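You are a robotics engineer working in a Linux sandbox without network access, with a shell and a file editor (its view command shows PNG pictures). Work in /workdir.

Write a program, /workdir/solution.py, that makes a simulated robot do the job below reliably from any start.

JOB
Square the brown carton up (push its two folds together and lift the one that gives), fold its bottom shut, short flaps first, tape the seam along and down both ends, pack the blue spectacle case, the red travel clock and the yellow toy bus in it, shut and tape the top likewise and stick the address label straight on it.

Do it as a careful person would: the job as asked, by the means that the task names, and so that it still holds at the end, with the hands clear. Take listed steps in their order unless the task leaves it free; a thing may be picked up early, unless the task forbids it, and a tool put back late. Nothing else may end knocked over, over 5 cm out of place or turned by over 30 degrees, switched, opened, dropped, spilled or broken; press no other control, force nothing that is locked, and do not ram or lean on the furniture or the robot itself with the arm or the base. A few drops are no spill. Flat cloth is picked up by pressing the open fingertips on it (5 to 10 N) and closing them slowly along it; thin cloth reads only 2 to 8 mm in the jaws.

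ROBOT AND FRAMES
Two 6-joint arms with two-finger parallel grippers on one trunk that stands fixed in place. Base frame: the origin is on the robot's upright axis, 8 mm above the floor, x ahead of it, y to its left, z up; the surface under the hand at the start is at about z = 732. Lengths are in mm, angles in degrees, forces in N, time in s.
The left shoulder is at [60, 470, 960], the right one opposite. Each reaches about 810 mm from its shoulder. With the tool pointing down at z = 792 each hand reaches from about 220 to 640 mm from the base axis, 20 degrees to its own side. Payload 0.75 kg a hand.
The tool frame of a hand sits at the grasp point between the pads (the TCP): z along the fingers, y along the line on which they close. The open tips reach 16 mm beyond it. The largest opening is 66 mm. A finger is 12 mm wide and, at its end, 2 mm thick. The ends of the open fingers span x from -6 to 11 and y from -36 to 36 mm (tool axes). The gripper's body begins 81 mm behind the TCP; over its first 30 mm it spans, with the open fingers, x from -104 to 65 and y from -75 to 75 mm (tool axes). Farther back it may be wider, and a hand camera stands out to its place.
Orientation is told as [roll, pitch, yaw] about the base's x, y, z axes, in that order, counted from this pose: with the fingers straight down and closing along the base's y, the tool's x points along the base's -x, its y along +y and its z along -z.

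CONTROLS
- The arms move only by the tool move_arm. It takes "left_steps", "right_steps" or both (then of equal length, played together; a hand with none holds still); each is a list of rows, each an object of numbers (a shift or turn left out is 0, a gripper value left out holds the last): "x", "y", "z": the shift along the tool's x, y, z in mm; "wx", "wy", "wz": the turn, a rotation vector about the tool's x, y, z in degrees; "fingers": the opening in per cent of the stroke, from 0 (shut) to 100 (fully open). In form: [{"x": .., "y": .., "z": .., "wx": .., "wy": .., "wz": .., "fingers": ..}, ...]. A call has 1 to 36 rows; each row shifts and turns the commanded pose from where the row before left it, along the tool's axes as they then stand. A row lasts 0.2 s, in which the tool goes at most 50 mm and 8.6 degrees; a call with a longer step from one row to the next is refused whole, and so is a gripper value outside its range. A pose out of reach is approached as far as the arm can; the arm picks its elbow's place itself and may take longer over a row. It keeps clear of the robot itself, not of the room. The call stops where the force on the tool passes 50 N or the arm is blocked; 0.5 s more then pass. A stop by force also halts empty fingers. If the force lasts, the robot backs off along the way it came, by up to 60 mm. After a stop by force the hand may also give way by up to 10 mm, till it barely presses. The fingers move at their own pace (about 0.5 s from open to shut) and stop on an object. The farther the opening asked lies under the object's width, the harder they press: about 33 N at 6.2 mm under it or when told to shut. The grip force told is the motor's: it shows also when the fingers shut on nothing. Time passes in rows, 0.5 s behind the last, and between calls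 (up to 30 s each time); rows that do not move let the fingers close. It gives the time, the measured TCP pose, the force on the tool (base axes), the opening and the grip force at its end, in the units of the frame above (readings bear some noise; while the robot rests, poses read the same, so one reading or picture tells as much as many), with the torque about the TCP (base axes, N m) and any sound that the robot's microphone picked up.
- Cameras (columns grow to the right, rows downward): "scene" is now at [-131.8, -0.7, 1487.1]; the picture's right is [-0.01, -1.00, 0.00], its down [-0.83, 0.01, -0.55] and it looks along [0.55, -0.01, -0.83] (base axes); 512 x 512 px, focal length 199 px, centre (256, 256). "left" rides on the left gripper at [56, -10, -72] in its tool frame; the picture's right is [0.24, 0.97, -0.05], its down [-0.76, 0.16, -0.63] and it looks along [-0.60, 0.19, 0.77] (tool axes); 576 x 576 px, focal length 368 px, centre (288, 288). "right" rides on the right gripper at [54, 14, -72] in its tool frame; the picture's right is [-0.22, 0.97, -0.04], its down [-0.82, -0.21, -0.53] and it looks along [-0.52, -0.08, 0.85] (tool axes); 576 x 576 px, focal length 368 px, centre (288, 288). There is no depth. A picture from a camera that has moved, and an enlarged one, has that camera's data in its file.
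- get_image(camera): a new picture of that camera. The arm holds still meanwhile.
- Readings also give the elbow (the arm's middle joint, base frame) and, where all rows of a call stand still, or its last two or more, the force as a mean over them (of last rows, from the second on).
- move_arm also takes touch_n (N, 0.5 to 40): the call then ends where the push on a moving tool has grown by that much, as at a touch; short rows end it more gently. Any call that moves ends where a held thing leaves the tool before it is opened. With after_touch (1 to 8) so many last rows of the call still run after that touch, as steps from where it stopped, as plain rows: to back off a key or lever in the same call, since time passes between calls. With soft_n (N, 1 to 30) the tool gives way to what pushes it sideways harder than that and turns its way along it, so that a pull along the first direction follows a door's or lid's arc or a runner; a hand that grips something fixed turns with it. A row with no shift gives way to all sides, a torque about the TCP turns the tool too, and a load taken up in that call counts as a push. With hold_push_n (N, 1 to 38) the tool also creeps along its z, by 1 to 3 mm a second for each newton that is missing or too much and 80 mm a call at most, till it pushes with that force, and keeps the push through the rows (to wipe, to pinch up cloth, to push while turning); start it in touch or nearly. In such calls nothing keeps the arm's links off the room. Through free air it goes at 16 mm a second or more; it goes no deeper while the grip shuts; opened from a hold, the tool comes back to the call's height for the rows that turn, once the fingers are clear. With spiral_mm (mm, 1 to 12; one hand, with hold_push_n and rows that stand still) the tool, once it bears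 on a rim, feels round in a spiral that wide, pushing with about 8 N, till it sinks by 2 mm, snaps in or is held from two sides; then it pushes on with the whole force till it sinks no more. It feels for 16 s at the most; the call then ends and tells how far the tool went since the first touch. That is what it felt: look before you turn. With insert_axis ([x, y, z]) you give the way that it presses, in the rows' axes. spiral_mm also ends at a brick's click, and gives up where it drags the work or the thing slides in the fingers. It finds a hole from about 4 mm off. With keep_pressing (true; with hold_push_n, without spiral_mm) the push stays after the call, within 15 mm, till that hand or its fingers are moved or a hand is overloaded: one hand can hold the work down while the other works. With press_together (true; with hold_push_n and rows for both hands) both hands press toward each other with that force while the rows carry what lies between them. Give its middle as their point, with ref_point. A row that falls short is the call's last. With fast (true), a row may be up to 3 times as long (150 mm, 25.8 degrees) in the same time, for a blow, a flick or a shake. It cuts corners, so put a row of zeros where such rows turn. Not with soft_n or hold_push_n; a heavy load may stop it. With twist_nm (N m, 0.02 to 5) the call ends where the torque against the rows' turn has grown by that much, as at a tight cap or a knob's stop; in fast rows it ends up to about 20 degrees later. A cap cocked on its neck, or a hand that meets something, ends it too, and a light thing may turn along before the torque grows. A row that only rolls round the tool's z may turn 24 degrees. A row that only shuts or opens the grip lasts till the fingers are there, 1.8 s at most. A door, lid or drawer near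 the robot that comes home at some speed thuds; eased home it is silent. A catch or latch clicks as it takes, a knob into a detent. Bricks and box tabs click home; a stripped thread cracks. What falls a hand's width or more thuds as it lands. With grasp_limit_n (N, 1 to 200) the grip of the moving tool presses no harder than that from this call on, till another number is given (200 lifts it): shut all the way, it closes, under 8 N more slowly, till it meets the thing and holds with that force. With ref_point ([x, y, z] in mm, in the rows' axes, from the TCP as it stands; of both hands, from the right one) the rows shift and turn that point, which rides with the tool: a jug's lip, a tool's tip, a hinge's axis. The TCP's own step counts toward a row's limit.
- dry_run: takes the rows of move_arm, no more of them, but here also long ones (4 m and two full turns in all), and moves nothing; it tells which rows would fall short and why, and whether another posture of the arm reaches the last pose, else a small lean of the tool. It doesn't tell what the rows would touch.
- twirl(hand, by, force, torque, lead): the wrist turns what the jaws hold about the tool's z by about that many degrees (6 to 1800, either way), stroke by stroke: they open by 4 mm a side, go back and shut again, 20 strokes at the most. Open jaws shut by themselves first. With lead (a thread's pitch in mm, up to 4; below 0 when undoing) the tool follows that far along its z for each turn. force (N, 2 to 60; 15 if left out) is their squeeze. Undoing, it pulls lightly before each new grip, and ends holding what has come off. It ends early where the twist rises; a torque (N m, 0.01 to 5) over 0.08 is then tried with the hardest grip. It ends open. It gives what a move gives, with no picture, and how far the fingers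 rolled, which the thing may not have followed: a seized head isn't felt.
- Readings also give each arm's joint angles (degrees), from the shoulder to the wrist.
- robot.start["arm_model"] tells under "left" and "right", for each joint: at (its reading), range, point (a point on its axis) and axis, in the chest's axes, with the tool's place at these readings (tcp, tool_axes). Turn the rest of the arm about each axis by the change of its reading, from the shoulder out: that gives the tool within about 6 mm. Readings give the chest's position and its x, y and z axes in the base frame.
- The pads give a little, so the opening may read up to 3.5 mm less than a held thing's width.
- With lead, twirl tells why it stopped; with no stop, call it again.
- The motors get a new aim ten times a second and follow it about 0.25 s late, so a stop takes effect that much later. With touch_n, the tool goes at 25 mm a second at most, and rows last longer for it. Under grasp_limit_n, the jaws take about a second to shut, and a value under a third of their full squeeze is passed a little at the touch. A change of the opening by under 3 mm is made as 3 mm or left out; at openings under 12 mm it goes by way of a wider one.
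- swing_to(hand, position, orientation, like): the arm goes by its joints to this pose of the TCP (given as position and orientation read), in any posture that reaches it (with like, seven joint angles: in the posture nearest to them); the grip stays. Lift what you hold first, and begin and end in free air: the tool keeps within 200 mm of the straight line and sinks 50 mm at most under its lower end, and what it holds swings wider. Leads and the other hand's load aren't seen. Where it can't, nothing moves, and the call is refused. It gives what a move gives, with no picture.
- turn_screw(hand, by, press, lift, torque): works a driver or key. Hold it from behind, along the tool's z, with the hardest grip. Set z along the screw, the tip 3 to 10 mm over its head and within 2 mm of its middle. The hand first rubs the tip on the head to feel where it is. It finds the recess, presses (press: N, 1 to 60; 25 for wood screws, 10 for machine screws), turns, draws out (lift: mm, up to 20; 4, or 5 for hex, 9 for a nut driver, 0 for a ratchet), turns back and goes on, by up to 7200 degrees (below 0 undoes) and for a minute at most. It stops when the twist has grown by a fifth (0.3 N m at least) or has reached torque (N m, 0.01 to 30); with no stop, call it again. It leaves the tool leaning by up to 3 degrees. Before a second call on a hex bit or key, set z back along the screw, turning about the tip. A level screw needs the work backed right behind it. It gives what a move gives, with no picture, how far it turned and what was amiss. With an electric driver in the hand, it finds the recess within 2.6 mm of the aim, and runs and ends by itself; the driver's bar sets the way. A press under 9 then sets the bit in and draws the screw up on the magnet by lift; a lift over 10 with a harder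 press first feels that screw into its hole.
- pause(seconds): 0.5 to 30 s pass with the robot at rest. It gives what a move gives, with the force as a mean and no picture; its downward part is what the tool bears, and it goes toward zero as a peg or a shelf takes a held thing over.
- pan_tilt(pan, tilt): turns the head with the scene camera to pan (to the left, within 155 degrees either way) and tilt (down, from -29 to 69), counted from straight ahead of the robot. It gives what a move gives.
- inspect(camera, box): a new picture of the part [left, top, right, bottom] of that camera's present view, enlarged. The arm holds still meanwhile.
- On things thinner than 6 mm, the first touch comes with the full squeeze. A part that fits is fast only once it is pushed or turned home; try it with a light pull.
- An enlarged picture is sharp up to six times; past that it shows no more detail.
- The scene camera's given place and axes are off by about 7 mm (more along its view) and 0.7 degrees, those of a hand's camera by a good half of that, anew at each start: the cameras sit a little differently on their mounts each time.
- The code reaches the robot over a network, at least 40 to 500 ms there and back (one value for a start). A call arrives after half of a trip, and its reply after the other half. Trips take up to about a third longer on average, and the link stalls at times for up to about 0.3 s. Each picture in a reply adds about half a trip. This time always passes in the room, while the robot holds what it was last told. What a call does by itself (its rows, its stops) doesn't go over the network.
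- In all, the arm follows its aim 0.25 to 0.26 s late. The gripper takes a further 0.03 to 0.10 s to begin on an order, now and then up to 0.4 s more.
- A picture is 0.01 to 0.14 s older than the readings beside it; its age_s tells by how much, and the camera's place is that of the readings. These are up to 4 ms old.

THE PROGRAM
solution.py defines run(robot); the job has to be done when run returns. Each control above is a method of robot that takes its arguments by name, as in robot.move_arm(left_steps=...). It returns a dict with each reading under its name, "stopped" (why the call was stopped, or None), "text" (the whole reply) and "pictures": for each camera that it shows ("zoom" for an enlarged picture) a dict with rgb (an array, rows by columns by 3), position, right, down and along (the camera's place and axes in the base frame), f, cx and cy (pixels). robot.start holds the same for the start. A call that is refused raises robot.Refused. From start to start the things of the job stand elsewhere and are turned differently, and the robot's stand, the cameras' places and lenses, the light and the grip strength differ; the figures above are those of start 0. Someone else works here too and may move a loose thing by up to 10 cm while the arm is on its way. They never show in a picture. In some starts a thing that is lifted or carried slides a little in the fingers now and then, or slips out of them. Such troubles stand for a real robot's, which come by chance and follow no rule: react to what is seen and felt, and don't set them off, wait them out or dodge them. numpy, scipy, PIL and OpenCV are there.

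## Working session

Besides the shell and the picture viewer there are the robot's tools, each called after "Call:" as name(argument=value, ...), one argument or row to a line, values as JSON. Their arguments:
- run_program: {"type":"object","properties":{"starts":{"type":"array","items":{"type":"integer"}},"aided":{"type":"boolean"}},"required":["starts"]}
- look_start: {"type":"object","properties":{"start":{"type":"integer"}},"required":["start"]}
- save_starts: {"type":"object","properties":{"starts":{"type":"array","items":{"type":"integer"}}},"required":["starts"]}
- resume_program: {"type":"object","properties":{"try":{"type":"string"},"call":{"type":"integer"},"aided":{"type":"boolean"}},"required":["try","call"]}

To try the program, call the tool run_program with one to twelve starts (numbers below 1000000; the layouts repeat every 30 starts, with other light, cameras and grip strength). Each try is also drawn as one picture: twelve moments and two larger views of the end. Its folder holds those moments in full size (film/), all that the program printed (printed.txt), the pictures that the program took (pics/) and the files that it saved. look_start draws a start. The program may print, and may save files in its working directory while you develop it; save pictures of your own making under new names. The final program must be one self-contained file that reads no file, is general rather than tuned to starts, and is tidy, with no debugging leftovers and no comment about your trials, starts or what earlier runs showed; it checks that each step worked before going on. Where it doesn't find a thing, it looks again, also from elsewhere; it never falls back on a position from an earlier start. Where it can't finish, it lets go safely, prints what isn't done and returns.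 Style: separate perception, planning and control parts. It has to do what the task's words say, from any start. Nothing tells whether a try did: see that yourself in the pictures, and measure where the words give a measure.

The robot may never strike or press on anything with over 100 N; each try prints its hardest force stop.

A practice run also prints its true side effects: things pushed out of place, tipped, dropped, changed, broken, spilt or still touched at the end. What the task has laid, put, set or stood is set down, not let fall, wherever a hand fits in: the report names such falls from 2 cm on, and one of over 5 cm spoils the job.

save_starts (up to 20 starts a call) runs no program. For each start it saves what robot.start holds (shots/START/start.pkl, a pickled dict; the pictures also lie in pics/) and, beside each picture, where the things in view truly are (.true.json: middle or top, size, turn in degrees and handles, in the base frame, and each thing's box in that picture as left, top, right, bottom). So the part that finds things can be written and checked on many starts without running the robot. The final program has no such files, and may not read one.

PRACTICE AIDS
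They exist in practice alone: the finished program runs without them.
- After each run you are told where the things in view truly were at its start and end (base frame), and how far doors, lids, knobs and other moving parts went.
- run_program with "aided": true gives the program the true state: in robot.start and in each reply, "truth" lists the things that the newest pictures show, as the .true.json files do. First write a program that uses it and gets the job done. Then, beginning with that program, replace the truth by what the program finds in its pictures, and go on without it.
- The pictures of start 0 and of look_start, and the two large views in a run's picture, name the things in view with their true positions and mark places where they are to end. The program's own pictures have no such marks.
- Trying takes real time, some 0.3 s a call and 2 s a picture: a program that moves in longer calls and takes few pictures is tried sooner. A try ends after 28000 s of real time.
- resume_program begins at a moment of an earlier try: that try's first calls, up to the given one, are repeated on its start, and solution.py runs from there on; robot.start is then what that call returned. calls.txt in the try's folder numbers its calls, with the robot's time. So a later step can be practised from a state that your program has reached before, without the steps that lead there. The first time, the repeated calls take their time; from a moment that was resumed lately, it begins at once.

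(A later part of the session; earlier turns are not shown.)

```bash
cd /workdir && cat > tmp/ed.py <<'EOF'
import sys; sys.path.insert(0,'dev')
from sub import *
sub('j_','''SQUEEZE, SQUEEZE_WIDTH = 9.0, 44.0
''','''def plan_towing(carton, site, boxes):
    """The hand, and its poses, that nears a long flap, pinches it and slides the carton to a site by it."""
    def way(side, k, turn, roll):
        flap = carton.base.inverse() @ carton.hinge(k) @ Pose(np.zeros(3), rot_x(-carton.flaps[k]))
        axes = tool_axes(0, 0, roll) @ rot_y(turn)
        beyond, pinch = (flap @ tip_pose((0, -BOARD / 2, height), axes) for height in (FLAP + 25, 34))
        return side, [carton.base @ beyond, *[base @ pinch for base in bases], site.base @ beyond]

    bases = [carton.base.toward(site.base, share) for share in np.linspace(0, 1, 5)]
    gaps = np.array([Blocks(boxes).gaps(carton._replace(base=base).outline()) for base in bases])
    if site.under != carton.under or (gaps < np.minimum(gaps[0] - 3, 8)).any():
        return Choice(None, 0.0)
    ways = (way(side, k, turn, roll) for turn in either_way(30, 15) for side in SIDES for k in (FRONT, BACK)
            for roll in (0, 180) if carton.flaps[k] < 60)
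    return best_of(ways, lambda option: Room(option[0], boxes, 40).slack(option[1]))


SQUEEZE, SQUEEZE_WIDTH = 9.0, 44.0
''')
sub('j_','''    yield plan_side_hold(carton, boxes).slack

''','''    yield plan_side_hold(carton, boxes).slack
    yield 2 * plan_squeeze(carton, boxes).slack

''')
sub('j_','"""What has to hold for the carton to be taped where it stands."""','"""What has to hold for the carton to be taped where it stands, and taken away after that."""')
sub('q_','''    def bring_to_site(self, options, needs):''','''    def tow(self, site):
        """Slide the standing carton to a site by one of its flaps."""
        carton = self.scene.carton
        side, (near, pinch, *along, away) = plan_towing(carton, site, self.scene.boxes()).needed
        self.park(OTHER[side])
        self.travel(side, near, 40)
        self.check_unmoved(self.find_carton(carton, shear=0).base, carton.base)
        self.rig.move(step=10, **{side: pinch})
        self.grasp(side, Carton, NO_LOAD, BOARD)
        self.rig.move(step=8, turn=3, **{side: [pose.shifted(4 * UP) for pose in along]})
        self.scene.carton = site
        self.release(side, 40)
        self.rig.move(step=12, **{side: away})
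        self.look_over(site, bend=30)

    def bring_to_site(self, options, needs):''')
sub('q_','''                yield 2 * plan_carrying(carton, site, boxes).slack
''','''                yield 2 * (plan_towing(carton, site, boxes) or plan_carrying(carton, site, boxes)).slack
''')
sub('q_','''        if site is not carton:
            self.carry(site)
''','''        if site is not carton:
            bring = self.tow if plan_towing(carton, site, self.scene.boxes()) else self.carry
            bring(site)
''')
between('k_','def packed_pose','def packing_slack','''def packing_places(thing, lean):
    """How far right of the carton's middle the leaning hand has room, and the item is to lie.

    The case goes right up to the end wall, out of the left flap's way."""
    hand = max(1.7 * lean - 31, 8)
    return hand, LENGTH / 2 - thing.size[0] / 2 - 3 if thing.kind is CASE else hand


def packed_pose(carton, thing, lean):
    """Where an item is let go. The hand is wider than the carton, and would wedge if it sank below the rim."""
    y, z, cant = PACKED[thing.kind]
    z += 0.8 * (lean - PACKING_LEANS[0]) * bool(cant)
    return carton.base @ Pose(vec(packing_places(thing, lean)[1], y, z), rot_x(cant))


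def packing_grasp(thing, lean):
    return item_grasp(thing, lean).shifted(np.subtract(*packing_places(thing, lean)) * EX)


def packing_way(carton, thing, lean):
    """The left hand's poses from above the flaps down to an item's place."""
    tool = packed_pose(carton, thing, lean) @ packing_grasp(thing, lean)
    inside = tool.shifted(-9 * (thing.kind is CASE) * carton.base.R[:, 0])
    return [raised('left', inside, 195), raised('left', inside, 120), inside.shifted(30 * UP), tool]


''')
sub('k_','option[0].pose @ item_grasp(*option)','option[0].pose @ packing_grasp(*option)')
sub('r_','grasp = item_grasp(thing, lean)','grasp = packing_grasp(thing, lean)')
EOF
python3 tmp/ed.py && cat dev/sim.py dev/w.sh && cat src/z_dev.py && cat build.py
```

```text
"""kinematic dry run on the true layouts: sim.py STEPS STARTS [-v]"""
import sys,time,traceback,types; sys.path.insert(0,'/workdir/dev')
import lib
from lib import *
DB=pickle.load(open('/workdir/dev/db.pkl','rb')); V='-v' in sys.argv
SAID=[]
lib.log=print if V else (lambda *a:SAID.append(' '.join(map(str,a))) if a[0] in os.environ.get('SAY','').split() else None); lib.truth_line=lambda T:''; lib.print=lib.log
Kinematics.lead=lambda s,*a:np.zeros(6)
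class Fake:
    class Refused(Exception): pass
    def __init__(s,st):
        s.start=pickle.load(open(f'/workdir/shots/{st}/start.pkl','rb')); s.fresh={}; s.rows=0; s.notes=[]; s.z=DB[st]['z']
        s.q={h:six(s.start[h+'_joint angles']) for h in SIDES}; s.p={h:Kinematics(h).forward(s.q[h]) for h in SIDES}; s.w=dict.fromkeys(SIDES,66.); s.start=s.rep()
    def rep(s):
        r=dict(s.start); r['pictures']=dict.fromkeys(('zoom','scene'),s.start['pictures']['scene']); r['stopped']=None; r['text']='heard: rip\nheard: snap'
        for h in SIDES:
            p=Kinematics(h).forward(s.q[h]); p=p.shifted(UP*max(0,s.z-p.at(TIP)[2]))
            r[h+'_position']=list(p.p); r[h+'_orientation']=list(Rotation.from_matrix(p.R@TOOL_DOWN).as_euler('xyz',degrees=True)); r[h+'_joint angles']=np.insert(s.q[h],2,0); r[h+'_gripper_width']=s.w[h]
        return r
    def where(s): return '>'.join(f.name for f in traceback.extract_stack() if '_all' in f.filename and f.name not in ('move','attempts'))
    def put(s,h,p,near,jump):
        K=Kinematics(h); q=K.inverse(p,near); s.p[h]=p
        if K.margin(q)<-3: s.notes.append(f'REACH {h} {s.where()}'); lib.log('reach',f0(q))
        elif jump and np.abs(q-s.q[h]).max()>35: s.notes.append(f'JUMP {h} {s.where()}')
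        s.q[h]=q
    def swing_to(s,hand,position,orientation,like): s.put(hand,Pose(vec(*position),R_from_rpy(orientation)),six(like),False); return s.rep()
    def move_arm(s,**k):
        n=max(len(k.get(h+'_steps',[])) for h in SIDES); s.rows+=n+4
        for i in range(n):
            hs=[h for h in SIDES if h+'_steps' in k]
            for h in hs:
                r=k[h+'_steps'][i]; s.put(h,s.p[h]@Pose(vec(*[r.get(a,0) for a in 'xyz']),from_rotvec([r.get('w'+a,0) for a in 'xyz'])),s.q[h],True)
                if 'fingers' in r: s.w[h]=r['fingers']*.66
            if s.job.scene.things and i%2==(n-1)%2:
                for h in hs:
                    o=Kinematics(OTHER[h]); qo=s.q[OTHER[h]]; g=Room(h,s.job.scene.fixtures()+hand_boxes(o.forward(qo))[:4]+o.links(qo),s.w[h]).gaps(s.q[h])
                    if g.min()<2 and not (g.argmin()==2 and 'take_label' in s.where()): s.notes.append(f"HIT {h} {'leaflet feeder label plate baseL baseR rail motor bracket camera upper fore'.split()[g.argmin()]} {s.where()}")
        return s.rep()
    def inspect(s,**k): return {'pictures':s.rep()['pictures']}
    get_image=inspect
    def __getattr__(s,n): return lambda **k:s.rep()
lib._move=Rig.move
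for a in sys.argv[3:]:
    if a.endswith('.py'): exec(open(a).read(),vars(lib))
def make(st):
    job=Job(Fake(st)); job.rig.robot.job=job; d=DB[st]; sc=job.scene; z=d['z']
    def survey():
        for n,v in d.items():
            if n.isupper(): k=getattr(lib,n); sc.things[k]=Thing(k,upright(v[0],v[1],z,v[2]),vec(v[3],v[3],v[4]),0)
        sc.carton=Carton.flat(upright(*d['carton'][:2],z,d['carton'][2]))
    def look(guess,**k): sc.carton=guess; return guess
    sc.survey=survey; sc.look_for=lambda k,*a,**kw:sc.things[k]; sc.look_at_carton=look
    c=job.rig.calibration; c.table=z; c.see_fingers=lambda *a:True; c.solve=lambda:None
    job.rig.turn_head(0,0); survey()
    exec(open('/workdir/dev/stubs.py').read(),{**vars(lib),'job':job,'sc':sc,'lib':lib})
    return job
def one(st):
    SAID.clear(); job=make(st); t=time.time(); names=sys.argv[1].split(','); out=''
    if ':' in names[0]:
        N=[n for n,_ in Job.STEPS]; lo,hi=names[0].split(':'); names=N[N.index(lo) if lo else 0:N.index(hi)+1 if hi else None]
    if names[0]!='get_ready': [job.rig.swing(h,PARKED[h]) for h in SIDES]
    for n in names:
        try: (getattr(job,n) if hasattr(job,n) else lambda:getattr(lib,n)(job))(); lib.log('==',n,f0(job.scene.carton.base.p[:2]),round(job.scene.carton.base.yaw))
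        except Trouble as e: out=f'TROUBLE {e} @'+'>'.join(f.name for f in traceback.extract_tb(e.__traceback__)[1:] if f.name!='attempts'); break
    c=job.scene.carton.base
    return f'{st} {time.time()-t:.0f}s sim{job.rig.robot.rows*.2:.0f} {f0([*c.p[:2],c.yaw])} {" ".join(SAID)} {out} '+'; '.join(dict.fromkeys(job.rig.robot.notes))
if __name__=='__main__':
    import multiprocessing as mp
    S=range(30) if sys.argv[2]=='all' else eval(sys.argv[2]+',')
    for r in (map(one,S) if V else mp.Pool(2).imap(one,S)): print(r,flush=True)
#!/bin/bash
# w.sh STEPS starts... : why-histograms
cd /workdir/dev; st=$1; shift
for s in "$@"; do OMP_NUM_THREADS=1 python3 sim.py $st $s -v why.py 2>&1 | grep -a "^WHY\|^$s \|^Once\|Error" | cut -c1-250 > /tmp/o$s.txt & if (( $(jobs -r | wc -l) >= 2 )); then wait -n; fi; done; wait; for s in "$@"; do uniq /tmp/o$s.txt | sed 's/1\.0/1/g; s/, /,/g'; done


# ------------------------------------------------------------------ development harness
import pickle, json, base64, time, sys, zlib
from PIL import Image
LOG=open('log.txt','w',buffering=1)
def f1(v): return np.round(np.asarray(v, float), 1).tolist()
def f0(v): return np.round(np.asarray(v, float)).astype(int).tolist()
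_print=print
def log(*a): _print(*a,file=LOG)
def print(*a): log('PRINT',*a); _print(*a)
def plain(o):
    return pickle.dumps(o)
class Spy:
    def __init__(s,robot,n=0):
        s.r=robot; s.n=n; s.start=robot.start; s.Refused=robot.Refused; s.T={}; s.t=robot.start.get('clock',0); s.fresh={}
    def __getattr__(s,name):
        def call(**k):
            try: r=getattr(s.r,name)(**k)
            except s.Refused as e:
                s.n+=1; log(f'#{s.n} REFUSED',name,e); raise
            s.n+=1; s.t=r.get('clock',s.t)
            t=r.get('truth') or []
            if r.get('pictures'):
                s.fresh={x['name']:x for x in (t['things'] if isinstance(t,dict) else t)}; s.T.update(s.fresh)
            extra=[l for l in r['text'].split('\n') if 'reach' in l or 'heard' in l]
            if r['stopped'] or extra: log(f'#{s.n} !!',name,(r['stopped'] or '')[:150],[e[:170] for e in extra])
            return r
        return call
def short(n): return ''.join(w[0] for w in n.split()[2:])
def truth_line(T):
    c=T.get('brown carton',{})
    return ' '.join(f"{short(n)}={t['now']:.0f}" for n,t in sorted(T.items()) if 'now' in t and abs(t['now'])>1.5)+f" {c.get('centre','')} {c.get('yaw','')} {c.get('tilt','')}"
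def save_pic(rig,p,tag):
    name=f'p{rig.robot.n:03d}_{tag}'
    Image.fromarray(p.rgb).save(name+'.png')
    pickle.dump(dict(cam=tuple(p.camera),f=p.focal,c=p.centre,hidden=np.packbits(p.hidden) if getattr(p,'hidden',None) is not None else None,truth=rig.robot.fresh,table=rig.calibration.table,errors=rig.calibration.errors,
        arms={h:(a.q_read,a.width) for h,a in rig.arms.items()}),open(name+'.pkl','wb'))
_raw,_view,_move=Rig.raw_view,Rig.view,Rig.move
def _raw2(s,*a):
    p=_raw(s,*a)
    if sys._getframe(1).f_code.co_name!='view': save_pic(s,p,'raw')
    return p
def _view2(s,*a):
    dump(JOB,s.robot.n)
    p=_view(s,*a); f=sys._getframe(1); tag=f.f_code.co_name.strip('<>_'); save_pic(s,p,tag); log(f'#{s.robot.n} t={s.robot.t:.0f} view {tag}<{f.f_back.f_code.co_name}',truth_line(s.robot.fresh)); return p
def _move2(s,*a,**k):
    ok=_move(s,*a,**k); f=sys._getframe(1)
    if f.f_code.co_name in ('grip','shift'): f=f.f_back
    if f.f_code.co_name!='travel' or max(norm(x.shortfall) for h,x in s.arms.items() if h in k)>8:
        log(f'#{s.robot.n} {f.f_code.co_name}',*[f"{h[0].upper()} {f0(x.tip)} sf{f0(x.shortfall)} F{f0(x.force)} w{x.width:.0f}".replace(', ',',') for h,x in s.arms.items() if h in k])
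    return ok
_hv=Rig.hand_view
def _hv2(s,side):
    dump(JOB,s.robot.n); p=_hv(s,side); save_pic(s,p,'hand'); log(f'#{s.robot.n} hand view'); return p
Rig.hand_view=_hv2
_view2.__name__='view'
Rig.raw_view,Rig.view,Rig.move=_raw2,_view2,_move2

class _P(pickle.Pickler):
    def persistent_id(s,o):
        if isinstance(o,Spy): return 'robot'
        if isinstance(o,Kind) or (isinstance(o,type) and globals().get(o.__name__) is o): return next(k for k,v in globals().items() if v is o)
class _U(pickle.Unpickler):
    def persistent_load(s,k): return s.spy if k=='robot' else globals()[k]
def dump(job,name):
    job.rig.wide_view.rgb=job.rig.wide_view.rgb[:,:1]*0
    with open(f'cp_{name}.pkl','wb') as f: _P(f).dump((job.rig.robot.n,job.__dict__))
def checkpoint(job,name):
    dump(job,name)
    log(f'== {name} done #{job.rig.robot.n} t={job.rig.robot.t:.0f}')
_look=Scene.look_at_carton; _quality=Edges.quality
def _quality2(s,l):
    r=_quality(s,l); s.last=r; Edges.last=r; return r
def _look2(s,*a,**k):
    c=_look(s,*a,**k); pickle.dump([[tuple(x.base),*x[1:]] for x in (a[0],c or a[0])]+[{n:v for n,v in k.items() if n!='shapes'}],open(f'p{s.view.__self__.robot.n:03d}.fit','wb'))
    log('  carton q=%.2f len=%.0f'%Edges.last,*((f0(c.panels()[0].corners().mean(0)),'yaw %.1f corner %.1f'%(c.base.yaw,c.corner),f0(c.flaps)) if c else ('NONE',))); return c
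Scene.look_at_carton=_look2; Edges.quality=_quality2
def run(robot):
    import io, traceback
    global JOB
    spy=Spy(robot); job=JOB=Job(spy)
    if STATE:
        loaded=[]
        for st in STATE:
            u=_U(io.BytesIO(zlib.decompress(base64.b64decode(st)))); u.spy=spy; loaded.append(u.load())
        spy.n,d=min(loaded,key=lambda x:sum(np.abs(x[1]['arms'][h].q_read-job.arms[h].q_read).sum()+np.abs(x[1]['arms'][h].force-job.arms[h].force).sum()*.01 for h in SIDES)); job.__dict__.update(d); log('resumed at',spy.n)
        for a in job.arms.values(): a.__dict__.setdefault('opening',a.width)
    for name in DEV_STEPS:
        try: (getattr(job,name) if hasattr(job,name) else lambda: globals()[name](job))()
        except Exception as e:
            log(traceback.format_exc()); print('FAILED',name,f'#{spy.n}',repr(e)[:150]); break
        checkpoint(job,name)
"""build.py final | build.py step,step,... [RUN CHECKPOINT] [extra.py]"""
import sys,glob,zlib,base64,re
a=sys.argv[1:]; extra=''.join(open(x).read() for x in a if x.endswith('.py')); a=[x for x in a if not x.endswith('.py')]
s=''.join(open(f).read() for f in sorted(glob.glob('/workdir/src/[a-y]_*.py')))
if a[0]!='final':
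    st=[]
    for g,cp in zip(a[1::2],a[2::2]):
        for d in sorted(glob.glob(f'/workdir/runs/{g}')):
            st.append(base64.b64encode(zlib.compress(open(f'{d}/cp_{cp}.pkl','rb').read())).decode())
            print(d,re.findall(f'== {cp} done (#\\d+)',open(d+'/log.txt').read()))
    s+=open('/workdir/src/z_dev.py').read()+extra+f'\nSTATE={st!r}\n'
    if ':' in a[0]:
        lo,hi=a[0].split(':'); s+=f'_N=[n for n,_ in Job.STEPS]\nDEV_STEPS=_N[_N.index({lo!r}) if {lo!r} else 0:_N.index({hi!r})+1 if {hi!r} else None]\n'
    else: s+=f'DEV_STEPS={a[0].split(",")!r}\n'
open('/workdir/solution.py','w').write(s.rstrip()+'\n'); compile(s,'solution.py','exec')
```

```bash
cd /workdir/dev && OMP_NUM_THREADS=1 timeout 570 python3 sim.py square_up: all 2>&1 | cut -c1-220
```

```text
0 7s sim831 [395, -90, -44]   
1 34s sim975 [350, -150, -44]   
2 10s sim928 [410, -130, -44]   
3 18s sim952 [365, -170, -44]   
4 10s sim902 [395, -70, -44]   HIT left feeder square_up>make_room>slide_flat_carton>drag>advance; HIT left label square_up>make_room>slide_flat_carton>drag>advance; REACH left turn_over>bring_to_site>carry>squeeze; REAC
5 23s sim899 [350, -150, -39]   
6 10s sim819 [425, -90, -44]   
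7 8s sim824 [395, -90, -44]   
8 12s sim834 [425, -90, -44]   
9 54s sim998 [335, -230, -44]   
10 8s sim888 [395, -90, -44]   
11 18s sim992 [365, -110, -44]   
12 6s sim843 [395, -90, -44]   
13 7s sim889 [395, -90, -44]   
14 7s sim854 [395, -90, -44]   
15 33s sim990 [350, -170, -49]   
16 11s sim1012 [395, -90, -44]   
17 9s sim935 [395, -130, -44]   
18 42s sim1059 [415, -230, -44]   
19 8s sim891 [395, -90, -44]   
20 12s sim897 [425, -90, -44]   
21 16s sim982 [350, -110, -49]   
22 8s sim956 [395, -90, -44]   HIT left plate pack>pack_item>put_aside>pull_nearer>drag>advance
23 8s sim901 [395, -90, -44]   
24 31s sim921 [425, -90, -44]   
25 7s sim864 [395, -90, -44]   
26 19s sim918 [365, -110, -44]   
27 7s sim873 [395, -90, -44]   
28 7s sim881 [395, -90, -44]   
29 9s sim925 [395, -90, -44]   
```

```bash
cd /workdir && python3 build.py pack: 084_start0 spread_flaps 084_start22 spread_flaps 084_start26 spread_flaps
```

```text
/workdir/runs/084_start0 ['#221']
/workdir/runs/084_start22 ['#246']
/workdir/runs/084_start26 ['#256']
```

Call:
resume_program(
  try="084_start0",
  call=221,
  aided=true,
)

```text
start 0: the program ran to its end; ended at 1502 s after 367 calls; force stops 0; side effects: none; picture: runs/088_start0/film.png
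truly, at the start (base frame, mm): brown carton middle [372.0, -144.0, 733.0], turned -93.0 degrees; blue spectacle case middle [333.0, 194.0, 751.0], turned -2.0 degrees; brown carton inside top [327.0, -141.0, 805.0], turned -93.0 degrees; red travel clock middle [341.0, 298.0, 744.0], turned -43.0 degrees; yellow toy bus middle [354.0, 102.0, 752.0], turned -39.0 degrees; address label middle [507.0, 48.0, 807.0], turned -120.0 degrees; brown carton left bottom flap middle [292.0, -104.0, 740.0], turned to 0.0 degrees (shut 90.0, open 0.0); brown carton front bottom flap middle [286.0, -139.0, 733.0], turned to 0.0 degrees (shut 90.0, open 0.0); label feeder middle [529.0, 35.0, 769.0], turned -120.0 degrees; brown carton left wall middle [374.0, -109.0, 740.0], turned to 2.0 degrees (shut 90.0, open 0.0); brown carton back bottom flap middle [277.0, -278.0, 742.0], turned to 0.0 degrees (shut 90.0, open 0.0); brown carton left top flap middle [456.0, -113.0, 740.0], turned to 0.0 degrees (shut 90.0, open 0.0); brown carton back wall middle [363.0, -283.0, 742.0], turned to 178.0 degrees (shut 90.0, open 0.0); brown carton front top flap middle [458.0, -149.0, 733.0], turned to 0.0 degrees (shut 90.0, open 0.0); brown carton back top flap middle [450.0, -288.0, 742.0], turned to 0.0 degrees (shut 90.0, open 0.0)
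truly, at the end (base frame, mm): brown carton middle [396.0, -60.0, 784.0], turned -46.0 degrees; blue spectacle case middle [384.0, -99.0, 758.0], turned -48.0 degrees; red travel clock middle [343.0, -128.0, 789.0], turned -138.0 degrees; yellow toy bus middle [325.0, -133.0, 756.0], turned -44.0 degrees; address label middle [361.0, -96.0, 837.0], turned -136.0 degrees; red tape gun middle [414.0, -513.0, 761.0], turned 6.0 degrees
truly, parts that move: brown carton left bottom flap turns from 90 (shut) to 0 (open) degrees: 0 at the start, 0 to 158.9 on the way, 89.7 at the end; brown carton front bottom flap turns from 90 (shut) to 0 (open) degrees: 0 at the start, 0 to 90.4 on the way, 90 at the end; brown carton left wall turns from 90 (shut) to 0 (open) degrees: 2 at the start, 2 to 135 on the way, 88.7 at the end; brown carton back bottom flap turns from 90 (shut) to 0 (open) degrees: 0 at the start, -15.8 to 90.3 on the way, 90 at the end; brown carton left top flap turns from 90 (shut) to 0 (open) degrees: 0 at the start, 0 to 137.6 on the way, 89.9 at the end; brown carton back wall turns from 90 (shut) to 0 (open) degrees: 178 at the start, 45 to 178 on the way, 91.3 at the end; brown carton front top flap turns from 90 (shut) to 0 (open) degrees: 0 at the start, -79.1 to 90.4 on the way, 90.3 at the end; brown carton back top flap turns from 90 (shut) to 0 (open) degrees: 0 at the start, -69.4 to 90.3 on the way, 90.2 at the end
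Once more, since the left hand has missed or lost what it was to hold.
Once more, since the long flaps jam.
Once more, since the tape gun was not at its place.
```

Call:
resume_program(
  try="084_start22",
  call=246,
  aided=true,
)

```text
start 22: the program ran to its end; ended at 1398 s after 304 calls; force stops 0; side effects: none; picture: runs/089_start22/film.png
truly, at the start (base frame, mm): brown carton middle [442.0, -37.0, 741.0], turned -98.0 degrees; blue spectacle case middle [206.0, 353.0, 757.0], turned 89.0 degrees; brown carton inside top [398.0, -31.0, 813.0], turned -98.0 degrees; red travel clock middle [299.0, 363.0, 752.0], turned 169.0 degrees; yellow toy bus middle [257.0, 120.0, 760.0], turned 8.0 degrees; address label middle [486.0, 161.0, 815.0], turned -65.0 degrees; red tape gun middle [445.0, -460.0, 768.0], turned 57.0 degrees; label feeder middle [510.0, 172.0, 777.0], turned -65.0 degrees; brown carton left bottom flap middle [366.0, 9.0, 747.0], turned to 0.0 degrees (shut 90.0, open 0.0); brown carton right wall middle [418.0, -210.0, 744.0], turned to 2.0 degrees (shut 90.0, open 0.0); brown carton left wall middle [447.0, -2.0, 747.0], turned to 2.0 degrees (shut 90.0, open 0.0); brown carton right top flap middle [500.0, -222.0, 744.0], turned to -0.0 degrees (shut 90.0, open 0.0); brown carton front bottom flap middle [357.0, -25.0, 741.0], turned to 0.0 degrees (shut 90.0, open 0.0); brown carton back wall middle [423.0, -175.0, 750.0], turned to 178.0 degrees (shut 90.0, open 0.0); brown carton back top flap middle [508.0, -187.0, 750.0], turned to 0.0 degrees (shut 90.0, open 0.0); brown carton back bottom flap middle [337.0, -163.0, 750.0], turned to 0.0 degrees (shut 90.0, open 0.0)
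truly, at the end (base frame, mm): brown carton middle [448.0, -47.0, 792.0], turned -48.0 degrees; red travel clock middle [399.0, -106.0, 798.0], turned 38.0 degrees; address label middle [412.0, -82.0, 844.0], turned -139.0 degrees; red tape gun middle [444.0, -458.0, 768.0], turned 56.0 degrees
truly, parts that move: brown carton left bottom flap turns from 90 (shut) to 0 (open) degrees: 0 at the start, 0 to 158.8 on the way, 89.7 at the end; brown carton right wall turns from 90 (shut) to 0 (open) degrees: 2 at the start, 2 to 135 on the way, 88.1 at the end; brown carton left wall turns from 90 (shut) to 0 (open) degrees: 2 at the start, 2 to 135 on the way, 88.1 at the end; brown carton right top flap turns from 90 (shut) to 0 (open) degrees: -0 at the start, -0 to 113.6 on the way, 89.9 at the end; brown carton front bottom flap turns from 90 (shut) to 0 (open) degrees: 0 at the start, 0 to 90.4 on the way, 90 at the end; brown carton back wall turns from 90 (shut) to 0 (open) degrees: 178 at the start, 45 to 178 on the way, 91.9 at the end; brown carton back top flap turns from 90 (shut) to 0 (open) degrees: 0 at the start, -71.1 to 90.4 on the way, 90.2 at the end; brown carton back bottom flap turns from 90 (shut) to 0 (open) degrees: 0 at the start, -23.6 to 90.4 on the way, 90 at the end
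Once more, since the spectacle case had to be pulled nearer.
Once more, since the spectacle case had to be pulled nearer.
Once more, since the spectacle case had to be laid ready.
Once more, since the right hand has missed or lost what it was to hold.
Once more, since the right hand has missed or lost what it was to hold.
Once more, since the tape gun had to be turned over.
Once more, since the tape gun had to be turned over.
Once more, since a finger came down on the tape gun.
Once more, since the tape gun was not at its place.
```

Call:
resume_program(
  try="084_start26",
  call=256,
  aided=true,
)

```text
start 26: the program ran to its end; ended at 1818 s after 486 calls; force stops 0; side effects: none; picture: runs/090_start26/film.png
truly, at the start (base frame, mm): brown carton middle [265.0, -127.0, 733.0], turned -81.0 degrees; blue spectacle case middle [282.0, 84.0, 749.0], turned -99.0 degrees; brown carton inside top [221.0, -133.0, 804.0], turned -81.0 degrees; red travel clock middle [422.0, 226.0, 744.0], turned -112.0 degrees; yellow toy bus middle [293.0, 232.0, 752.0], turned -72.0 degrees; address label middle [414.0, 60.0, 806.0], turned -98.0 degrees; label feeder middle [440.0, 56.0, 768.0], turned -98.0 degrees; brown carton front top flap middle [350.0, -114.0, 733.0], turned to 0.0 degrees (shut 90.0, open 0.0); brown carton left top flap middle [341.0, -80.0, 739.0], turned to 0.0 degrees (shut 90.0, open 0.0); brown carton left wall middle [260.0, -92.0, 739.0], turned to 2.0 degrees (shut 90.0, open 0.0); brown carton back top flap middle [372.0, -252.0, 741.0], turned to 0.0 degrees (shut 90.0, open 0.0); brown carton back wall middle [286.0, -265.0, 741.0], turned to 178.0 degrees (shut 90.0, open 0.0); brown carton back bottom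 flap middle [201.0, -278.0, 741.0], turned to 0.0 degrees (shut 90.0, open 0.0); red tape gun middle [417.0, -477.0, 760.0], turned 50.0 degrees; parcel leaflet middle [699.0, -172.0, 863.0], turned -83.0 degrees
truly, at the end (base frame, mm): brown carton middle [376.0, -104.0, 783.0], turned -30.0 degrees; blue spectacle case middle [363.0, -172.0, 756.0], turned -30.0 degrees; red travel clock middle [333.0, -199.0, 791.0], turned -26.0 degrees; yellow toy bus middle [326.0, -213.0, 757.0], turned -30.0 degrees; address label middle [414.0, 60.0, 806.0], turned -98.0 degrees; brown carton back top flap middle [300.0, -249.0, 864.0], turned to -33.5 degrees (shut 90.0, open 0.0); red tape gun middle [428.0, -477.0, 760.0], turned 45.0 degrees; brown carton right top flap middle [405.0, -205.0, 837.0], turned to 79.3 degrees (shut 90.0, open 0.0); brown carton back wall middle [310.0, -232.0, 783.0], turned to 92.8 degrees (shut 90.0, open 0.0)
truly, parts that move: brown carton front top flap turns from 90 (shut) to 0 (open) degrees: 0 at the start, -90 to 82.3 on the way, 29.2 at the end; brown carton left top flap turns from 90 (shut) to 0 (open) degrees: 0 at the start, 0 to 165.6 on the way, 88.7 at the end; brown carton left wall turns from 90 (shut) to 0 (open) degrees: 2 at the start, 2 to 135 on the way, 87.2 at the end; brown carton back top flap turns from 90 (shut) to 0 (open) degrees: 0 at the start, -68.6 to 1.2 on the way, -33.5 at the end; brown carton back wall turns from 90 (shut) to 0 (open) degrees: 178 at the start, 45 to 178 on the way, 92.8 at the end; brown carton back bottom flap turns from 90 (shut) to 0 (open) degrees: 0 at the start, -15.2 to 90.4 on the way, 89.9 at the end; brown carton right top flap turns from 90 (shut) to 0 (open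) degrees: 0 at the start, 0 to 108.5 on the way, 79.3 at the end; brown carton right wall turns from 90 (shut) to 0 (open) degrees: 87.4 at the start, 87.2 to 87.4 on the way, 87.2 at the end
Once more, since a finger came down on the travel clock.
Once more, since a short flap has not gone in.
Once more, since the long flaps do not stay in.
Once more, since the long flaps do not stay in.
Once more, since the long flaps do not stay in.
Once more, since the long flaps do not stay in.
Once more, since the long flaps do not stay in.
Once more, since the long flaps do not stay in.
Once more, since the long flaps do not stay in.
Once more, since the long flaps do not stay in.
Once more, since the long flaps do not stay in.
Once more, since the long flaps do not stay in.
Once more, since the long flaps do not stay in.
FAILED shut_top #742 Trouble('the long flaps do not stay in')
```

```bash
cd /workdir/dev && OMP_NUM_THREADS=1 python3 sim.py square_up:turn_over 4 -v 2>&1 | tail -12 | cut -c1-400
```

```text
sunk 0.0 [0, 0, 0]
sunk 0.0 [0, 0, 0]
sunk 0.0 [0, 0, 0]
sunk 0.0 [0, 0, 0]
== tape_bottom [380, -110] -44
site [395, -70, -44]
reach [70, 16, 117, -71, 19, -180]
reach [69, 10, 120, -71, 19, -180]
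reach [69, 5, 122, -71, 19, -180]
reach [68, 0, 125, -71, 19, -180]
== turn_over [395, -70] -44
4 8s sim412 [395, -70, -44]   HIT left feeder square_up>make_room>slide_flat_carton>drag>advance; HIT left label square_up>make_room>slide_flat_carton>drag>advance; REACH left turn_over>bring_to_site>carry>squeeze; REACH left turn_over>bring_to_site>carry>look_over>park>travel
```

```bash
cd /workdir/dev; OMP_NUM_THREADS=1 python3 inside.py 088_start0 | cut -c1-150; cd ..; bash dev/s.sh 088_start0 | sed -n 1,28p | cut -c1-150
```

```text
## 088_start0
resumed at 221
#222 t=590 view is_packed<pack_item  [447,-48,784] -48 90
packed [0,0,0]
#223 t=590 view look<look_for  [447,-48,784] -48 90
fits [np.float64(1.27)]
found spectacle case ([334,196,750],-2,np.float64(1.27))
#225 t=595 view is_gone<straddle [447,-48,784] -48 90
there 0.57 180
#226 straddle L [332,197,742] sf[3,-1,2] F[0,0,2] w66
#227 grasp L [331,197,741] sf[4,-2,3] F[-1,2,1] w57
#228 pick_up L [333,197,791] sf[2,-1,3] F[0,0,-3] w57
#230 t=607 view [447,-48,784] -48 90
  carton q=0.29 len=3277 [344,-148,785] yaw -47.6 corner 92.2 [-34,1,-43,-1]
#231 pack_item L [417,-92,797] sf[1,-1,1] F[0,-1,-1] w57
#232 set_down L [422,-98,782] sf[1,-2,2] F[-4,4,0] w57
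#233 set_down L [422,-98,776] sf[2,-2,3] F[-2,4,0] w57
#234 set_down L [423,-101,775] sf[0,1,-2] F[2,-2,0] w57
#235 set_down L [423,-100,769] sf[1,0,0] F[0,-1,0] w57
#236 set_down L [423,-100,766] sf[1,1,-2] F[-1,1,2] w57
#237 release L [423,-100,764] sf[1,1,0] F[-1,1,1] w57
#238 release L [424,-98,762] sf[-1,-1,1] F[-1,2,1] w66
#239 pack_item L [416,-93,964] sf[2,0,-1] F[-1,0,-1] w66
#241 t=629 view  [450,-45,784] -49 90
  carton q=0.26 len=3661 [347,-143,785] yaw -48.9 corner 92.9 [-34,1,-43,-1]
#242 t=629 view is_packed<pack_item  [450,-45,784] -49 90
packed [839,0,0]
#243 t=629 view is_packed<pack_item  [450,-45,784] -49 90Traceback (most recent call last):
  File "/workdir/dev/inside.py", line 9, in <module>
    mid=(g('brown carton')+g('brown carton back wall'))/2; F=upright(*mid[:2],mid[2]-47,T['brown carton']['yaw'])
                           ~^^^^^^^^^^^^^^^^^^^^^^^^^^
  File "/workdir/dev/inside.py", line 7, in <lambda>
    g=lambda n:np.array(T[n]['centre'])
                        ~^^^
KeyError: 'brown carton back wall'
```

```bash
cd /workdir; bash dev/s.sh 090_start26 | grep -v "push_through\|view" | cut -c1-150 | awk 'NR<=22 || NR>=68' | head -75
```

```text
## 090_start26
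resumed at 256
packed [0,0,0]
site [350,-130,-49]
  carton q=0.33 len=3198 [263,-208,786] yaw -55.8 corner 92.5 [-35,1,-49,0]
#260 tow R [239,-221,860] sf[8,2,4] F[-1,-2,1] w40
#261 grasp R [241,-219,861] sf[6,0,3] F[0,-1,3] w2
#262 tow R [275,-193,862] sf[9,1,5] F[0,-2,-1] w2
#263 release R [275,-193,862] sf[9,1,5] F[-1,-1,0] w2
#264 release R [276,-192,863] sf[8,0,4] F[0,-1,1] w40
#265 tow R [249,-214,910] sf[8,0,4] F[1,0,-1] w40
  carton q=0.34 len=3630 [291,-184,786] yaw -47.3 corner 92.3 [-34,1,-52,0]
site [350,-130,-49]
#268 travel R [245,-220,911] sf[7,1,4] F[0,0,2] w40
  carton q=0.34 len=3406 [291,-184,786] yaw -47.1 corner 92.3 [-34,1,-52,0]
#270 tow R [269,-198,859] sf[8,2,5] F[-1,-1,1] w40
#271 grasp R [270,-196,861] sf[7,-1,3] F[1,-1,3] w2
#272 tow R [275,-193,862] sf[9,1,5] F[-1,-2,-1] w2
#273 release R [275,-193,862] sf[9,2,6] F[-2,-2,0] w2
#274 release R [276,-192,863] sf[8,1,5] F[-1,-1,0] w40
#275 tow R [250,-215,912] sf[8,1,3] F[1,1,0] w40
  carton q=0.34 len=3641 [291,-186,786] yaw -47.7 corner 92.6 [-34,1,-49,0]
packed [722,0,420]
fits [np.float64(1.21)]
found travel clock ([427,220,745],159,np.float64(1.21))
there 0.56 344
#331 straddle L [425,215,739] sf[1,1,-1] F[-1,0,2] w66
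#332 grasp L [425,214,739] sf[1,2,-1] F[-2,1,3] w58
#333 pick_up L [425,215,789] sf[1,1,-2] F[1,0,-2] w58
  carton q=0.28 len=3323 [294,-182,786] yaw -47.9 corner 92.7 [-34,1,-49,0]
#336 pack_item L [351,-153,814] sf[4,2,0] F[-2,5,0] w58
#337 set_down L [350,-150,792] sf[5,-1,8] F[-2,5,-1] w58
#338 set_down L [351,-152,793] sf[3,1,2] F[0,-1,0] w58
#339 set_down L [352,-154,790] sf[2,2,0] F[0,-1,2] w58
#340 set_down L [353,-155,790] sf[1,4,-5] F[1,-2,4] w58
#341 release L [354,-156,789] sf[1,4,-4] F[1,-3,7] w58
#342 release L [355,-157,790] sf[0,5,-5] F[1,-3,0] w66
#343 pack_item L [353,-151,982] sf[1,0,-3] F[0,2,-2] w66
  carton q=0.29 len=3728 [294,-183,786] yaw -47.9 corner 92.9 [-34,1,-49,0]
packed [459,234,527]
== pack done #346 t=905
#347 travel R [423,-216,895] sf[14,-9,7] F[-3,-1,0] w0
  carton q=0.27 len=2738 [293,-183,786] yaw -47.9 corner 92.9 [-34,1,-49,0]
#359 bend_flaps L [281,-50,800] sf[-1,-2,-2] F[1,-2,1] w11
#360 bend_flaps L [282,-50,799] sf[-1,-2,-1] F[2,-3,1] w66
#361 bend_flaps L [288,-55,908] sf[-3,-2,-3] F[2,0,-2] w66 R [377,-169,907] sf[14,-6,6] F[1,1,-2] w0
#363 travel R [270,-529,1101] sf[0,-1,9] F[1,-1,1] w0
  carton q=0.31 len=3610 [247,-121,786] yaw -46.9 corner 92.5 [-34,2,-48,84]
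PRINT Once more,since a short flap has not gone in.
#365 travel R [376,-152,895] sf[14,-8,8] F[-3,-2,0] w0
  carton q=0.31 len=2697 [247,-121,786] yaw -46.9 corner 92.5 [-34,2,-48,84]
#377 bend_flaps L [230,13,799] sf[0,-2,3] F[2,-2,1] w12
#378 bend_flaps L [229,12,799] sf[1,-2,2] F[1,-3,0] w66
#379 bend_flaps L [236,5,910] sf[0,-1,-1] F[-1,0,-2] w66 R [330,-108,909] sf[14,-3,4] F[0,0,-1] w0
#381 travel R [270,-529,1100] sf[0,-1,10] F[0,0,2] w0
  carton q=0.30 len=3496 [248,-117,786] yaw -45.9 corner 91.8 [-16,61,-45,93]
#383 travel R [317,-145,920] sf[15,-4,5] F[-2,-1,1] w26
  carton q=0.29 len=3496 [248,-117,786] yaw -45.9 corner 91.8 [-16,61,-45,93]
#396 bend_flaps L [383,-65,925] sf[-1,-2,-1] F[0,0,-2] w0 R [314,-144,920] sf[17,-5,4] F[0,-1,-2] w26
#398 travel R [268,-529,1101] sf[2,-1,9] F[0,0,2] w26
  carton q=0.30 len=3148 [254,-135,786] yaw -45.4 corner 91.5 [-34,34,36,87]
#400 travel R [196,-176,935] sf[12,-2,2] F[1,0,1] w0
  carton q=0.28 len=3061 [254,-135,786] yaw -45.4 corner 91.5 [-34,34,36,87]
#421 bend_flaps L [348,-41,925] sf[-1,0,-1] F[-1,-1,-1] w0 R [246,-123,920] sf[15,-3,4] F[2,2,-1] w0
#423 travel R [270,-528,1100] sf[0,-2,10] F[1,0,1] w0
  carton q=0.31 len=2868 [233,-168,786] yaw -56.2 corner 91.8 [-17,83,36,93]
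PRINT Once more,since the long flaps do not stay in.
#425 travel R [184,-190,935] sf[11,-1,2] F[0,-1,1] w0
  carton q=0.31 len=2559 [233,-168,786] yaw -56.2 corner 91.8 [-17,83,36,93]
#447 bend_flaps L [341,-93,926] sf[0,0,-2] F[1,-1,-1] w0 R [230,-157,921] sf[12,-3,3] F[1,1,-1] w0
#449 travel R [270,-529,1100] sf[0,-1,10] F[0,0,-2] w0
  carton q=0.32 len=2754 [205,-201,786] yaw -72.2 corner 92.7 [-33,82,34,92]
PRINT Once more,since the long flaps do not stay in.
#451 travel R [134,-216,936] sf[11,0,0] F[0,0,0] w0
  carton q=0.31 len=2366 [205,-200,786] yaw -72.5 corner 92.7 [-33,82,34,92]
```

```bash
cd /workdir; sed -n 1,146p src/m_control.py; sed -n 155,177p src/b_robot.py; bash dev/s.sh 084_start26 | grep -a " R \[" | grep -a "travel\|withdraw\|bend_flaps\|straddle" | sed 's/ L \[.* R / R /' | cut -c1-90 | head -50; grep -a '!!' runs/084_start26/log.txt | grep -v rip | cut -c1-250
```

```text
# ======================================================================================
# Control
# ======================================================================================

class Arm(Kinematics):
    """What is known of one arm: its readings, where it is meant to be, and the command that holds it there."""

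    def __init__(self, side, calibration, reply):
        super().__init__(side)
        self.calibration, self.load = calibration, NO_LOAD
        self.read(reply)
        self.forget_command()
        self.opening = self.width

    def read(self, reply):
        turn = Rotation.from_euler('xyz', reply[self.side + '_orientation'], degrees=True).as_matrix()
        reading = Pose(vec(*reply[self.side + '_position']), turn @ TOOL_DOWN)
        self.q_read = self.inverse(reading, np.delete(reply[self.side + '_joint angles'], 2))
        self.width = reply[self.side + '_gripper_width']
        self.force = vec(*reply[self.side + '_force'])

    def forget_command(self):
        """After a stop the command is only roughly known, till the next swing sets it anew."""
        self.command, self.sure = self.forward(self.q_read), False
        self.q_aim, self.moving, self.push = self.q_read, np.zeros(6), NO_PUSH

    @property
    def zeros(self):
        return self.calibration.joints(self.side)

    @property
    def q(self):
        return self.q_read + self.zeros

    @property
    def pose(self):
        return self.forward(self.q)

    @property
    def tip(self):
        return self.pose.at(TIP)

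    @property
    def aim(self):
        return self.forward(self.q_aim + self.zeros)

    @property
    def shortfall(self):
        """The way from the fingertips to where they are meant to be."""
        return self.aim.at(TIP) - self.tip

    def solids(self):
        return hand_solids(self.pose, self.width) + [link.corners() for link in self.links(self.q)]

    def boxes(self):
        return hand_boxes(self.pose) + self.links(self.q) + self.load.placed(self.pose)

    def command_for(self, pose, push, moving):
        q = self.inverse(pose, self.q_aim) - self.zeros
        return self.forward(q + self.lead(q, moving, push, self.load))

    def next_row(self, pose, width, push):
        q = self.inverse(pose, self.q_aim) - self.zeros
        self.moving = np.clip(self.moving + (q - self.q_aim) / 0.15, -1, 1)
        command = self.command_for(pose, push, self.moving)
        step = self.command.inverse() @ command
        shift, turn = step.p, to_rotvec(step.R)
        shift, turn = shift / max(1.0, norm(shift) / 49), turn / max(1.0, norm(turn) / 8.4)
        self.command, self.q_aim, self.push = self.command @ Pose(shift, from_rotvec(turn)), q, push
        row = dict(zip(('x', 'y', 'z', 'wx', 'wy', 'wz'), np.round((*shift, *turn), 4).tolist()))
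        if width is not None:
            self.opening, row['fingers'] = width, float(np.clip(100 * width / WIDEST, 0, 100))
        return row


class Rig:
    """The robot's controls, with the sag and the friction of the soft joints allowed for."""

    def __init__(self, robot):
        self.robot = robot
        self.calibration = Calibration()
        self.arms = {side: Arm(side, self.calibration, robot.start) for side in SIDES}
        self.wide_view = None
        self.heard = []

    def _take(self, reply):
        for arm in self.arms.values():
            arm.read(reply)
        self.heard += re.findall(r'\w+', ' '.join(re.findall(r'heard: (.*)', reply['text'])))
        return reply

    def _rows(self, goals, step, turn):
        """Rows that take the hands through their goals side by side."""
        rows = {side: [] for side in goals}
        for index in range(max(map(len, goals.values()))):
            legs, count = [], 1
            for side, own in goals.items():
                arm, goal = self.arms[side], own[min(index, len(own) - 1)]
                end = goal._replace(pose=goal.pose or arm.aim)
                legs.append((arm, Goal(arm.aim, arm.opening, arm.push), end))
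                distance, angle = arm.command.gap(arm.command_for(end.pose, end.push, arm.moving))
                count = max(count, int(np.ceil(max(distance / step, angle / turn))))
            for share in np.arange(1, count + 1) / count:
                for arm, start, end in legs:
                    rows[arm.side].append(arm.next_row(*start.toward(end, share)))
        return rows

    def move(self, step=36.0, turn=7.0, rest=0, **orders):
        """Lead one hand or both (left=..., right=...) through poses or goals; False if that was stopped.

        Other orders are passed on to the robot."""
        goals = {side: as_goals(orders.pop(side)) for side in SIDES if side in orders}
        rows = {side: own + [{'x': 0.0}] * rest for side, own in self._rows(goals, step, turn).items()}
        for first in range(0, len(next(iter(rows.values()))), 36):
            part = {side + '_steps': own[first:first + 36] for side, own in rows.items()}
            reply = self._take(self.robot.move_arm(**part, **orders))
            if reply['stopped']:
                for side in SIDES if 'measured one' in reply['stopped'] else goals:
                    self.arms[side].forget_command()
                return False
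            for side in goals:
                self.arms[side].sure &= side + ' hand out of reach' not in reply['text'] and 'hold_push_n' not in orders
        return True

    def grip(self, **widths):
        """Set the jaws of one hand or both, with the arms at rest."""
        return self.move(rest=2, **{side: Goal(None, width, self.arms[side].push) for side, width in widths.items()})

    def swing(self, side, pose):
        """Go to a pose in free air by the robot's own means, which also sets the command anew."""
        arm = self.arms[side]
        q = arm.inverse(pose) - arm.zeros
        moving = np.clip(q - arm.q_read, -1, 1)
        command = arm.forward(q + arm.lead(q, moving, NO_PUSH, arm.load))
        orientation = Rotation.from_matrix(command.R @ TOOL_DOWN).as_euler('xyz', degrees=True)
        try:
            reply = self._take(self.robot.swing_to(hand=side, position=command.p.tolist(),
                                                   orientation=orientation.tolist(), like=np.insert(q, 2, 0).tolist()))
        except self.robot.Refused:
            return False
        arm.forget_command()
        if not reply['stopped']:
            arm.command, arm.sure, arm.q_aim, arm.moving = command, True, q, moving
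        return arm.sure

    def turn_head(self, pan, tilt):

    @staticmethod
    def margin(q):
        """The degrees left to a joint's end, a straight elbow or a straight wrist; the shoulder's count twice."""
        to_ends = (np.minimum(q - JOINT_RANGE[:, 0], JOINT_RANGE[:, 1] - q) * (1, 2, 1, 1, 1, 1)).min()
        return float(min(to_ends, q[2] - CRANK - 12, abs(q[4]) - 8))

    def lead(self, q, moving, push, load):
        """How far the command must lie beyond the angles q for the soft joints to get there.

        `moving` is each joint's sense of motion, `push` the force that the hand is to exert."""
        tool, points, axes = self.chain(q)

        def torque(point, force):
            return np.einsum('ij,ij->i', np.cross(point - points, force), axes) / 1000

        own = (torque(points[2], 11.8 * UP) * vec(1, 1, 0, 0, 0, 0) + torque(points[3], 6.9 * UP)
               + torque(tool.at((-10, 0, 80 - HAND)), 7.8 * UP))
        added = torque(tool.at(load.centre), load.weight * UP) + torque(tool.at(load.contact), push)
        friction = (FRICTION + LOAD_FRICTION * np.abs(own + added)) * moving
        return SAG * own + friction + np.degrees(added / STIFFNESS)


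#63 straddle R [394,-524,740] sf[2,-4,5] F[0,-1,1] w54
#123 travel R [414,-61,960] sf[8,-5,5] F[-3,-3,-2] w2
#130 withdraw R [413,-63,996] sf[9,-3,-1] F[-1,-1,-1] w40
#133 travel R [450,-179,963] sf[8,-5,7] F[-4,-1,0] w0
#145 bend_flaps R [426,-162,855] sf[12,-4,9] F[-2,-1,1] w20
#146 bend_flaps R [427,-163,855] sf[10,-3,10] F[-1,1,1] w66
#147 bend_flaps R [425,-158,968] sf[6,-3,4] F[0,0,-1] w66
#151 travel R [289,-179,968] sf[7,0,5] F[-2,-1,1] w0
#166 bend_flaps R [313,-149,987] sf[6,-1,4] F[-1,0,-2] w0
#173 straddle R [411,-618,744] sf[5,-3,7] F[0,1,1] w54
#176 travel R [529,-211,1057] sf[4,-6,7] F[0,1,-2] w22
#215 travel R [490,-171,923] sf[8,-3,5] F[-4,-3,0] w66
#219 travel R [466,-164,874] sf[9,-3,6] F[-2,0,0] w0
#241 travel R [296,-178,932] sf[7,1,5] F[-3,-1,0] w0
#253 bend_flaps R [277,-195,931] sf[7,1,5] F[0,1,-2] w0
#46 !! move_arm stopped in row 9 (left hand): the force on the tool changed by as much as was asked; the commanded pose now lies on the row's line, as far along as th []
#199 !! move_arm  ['heard: snap']
```

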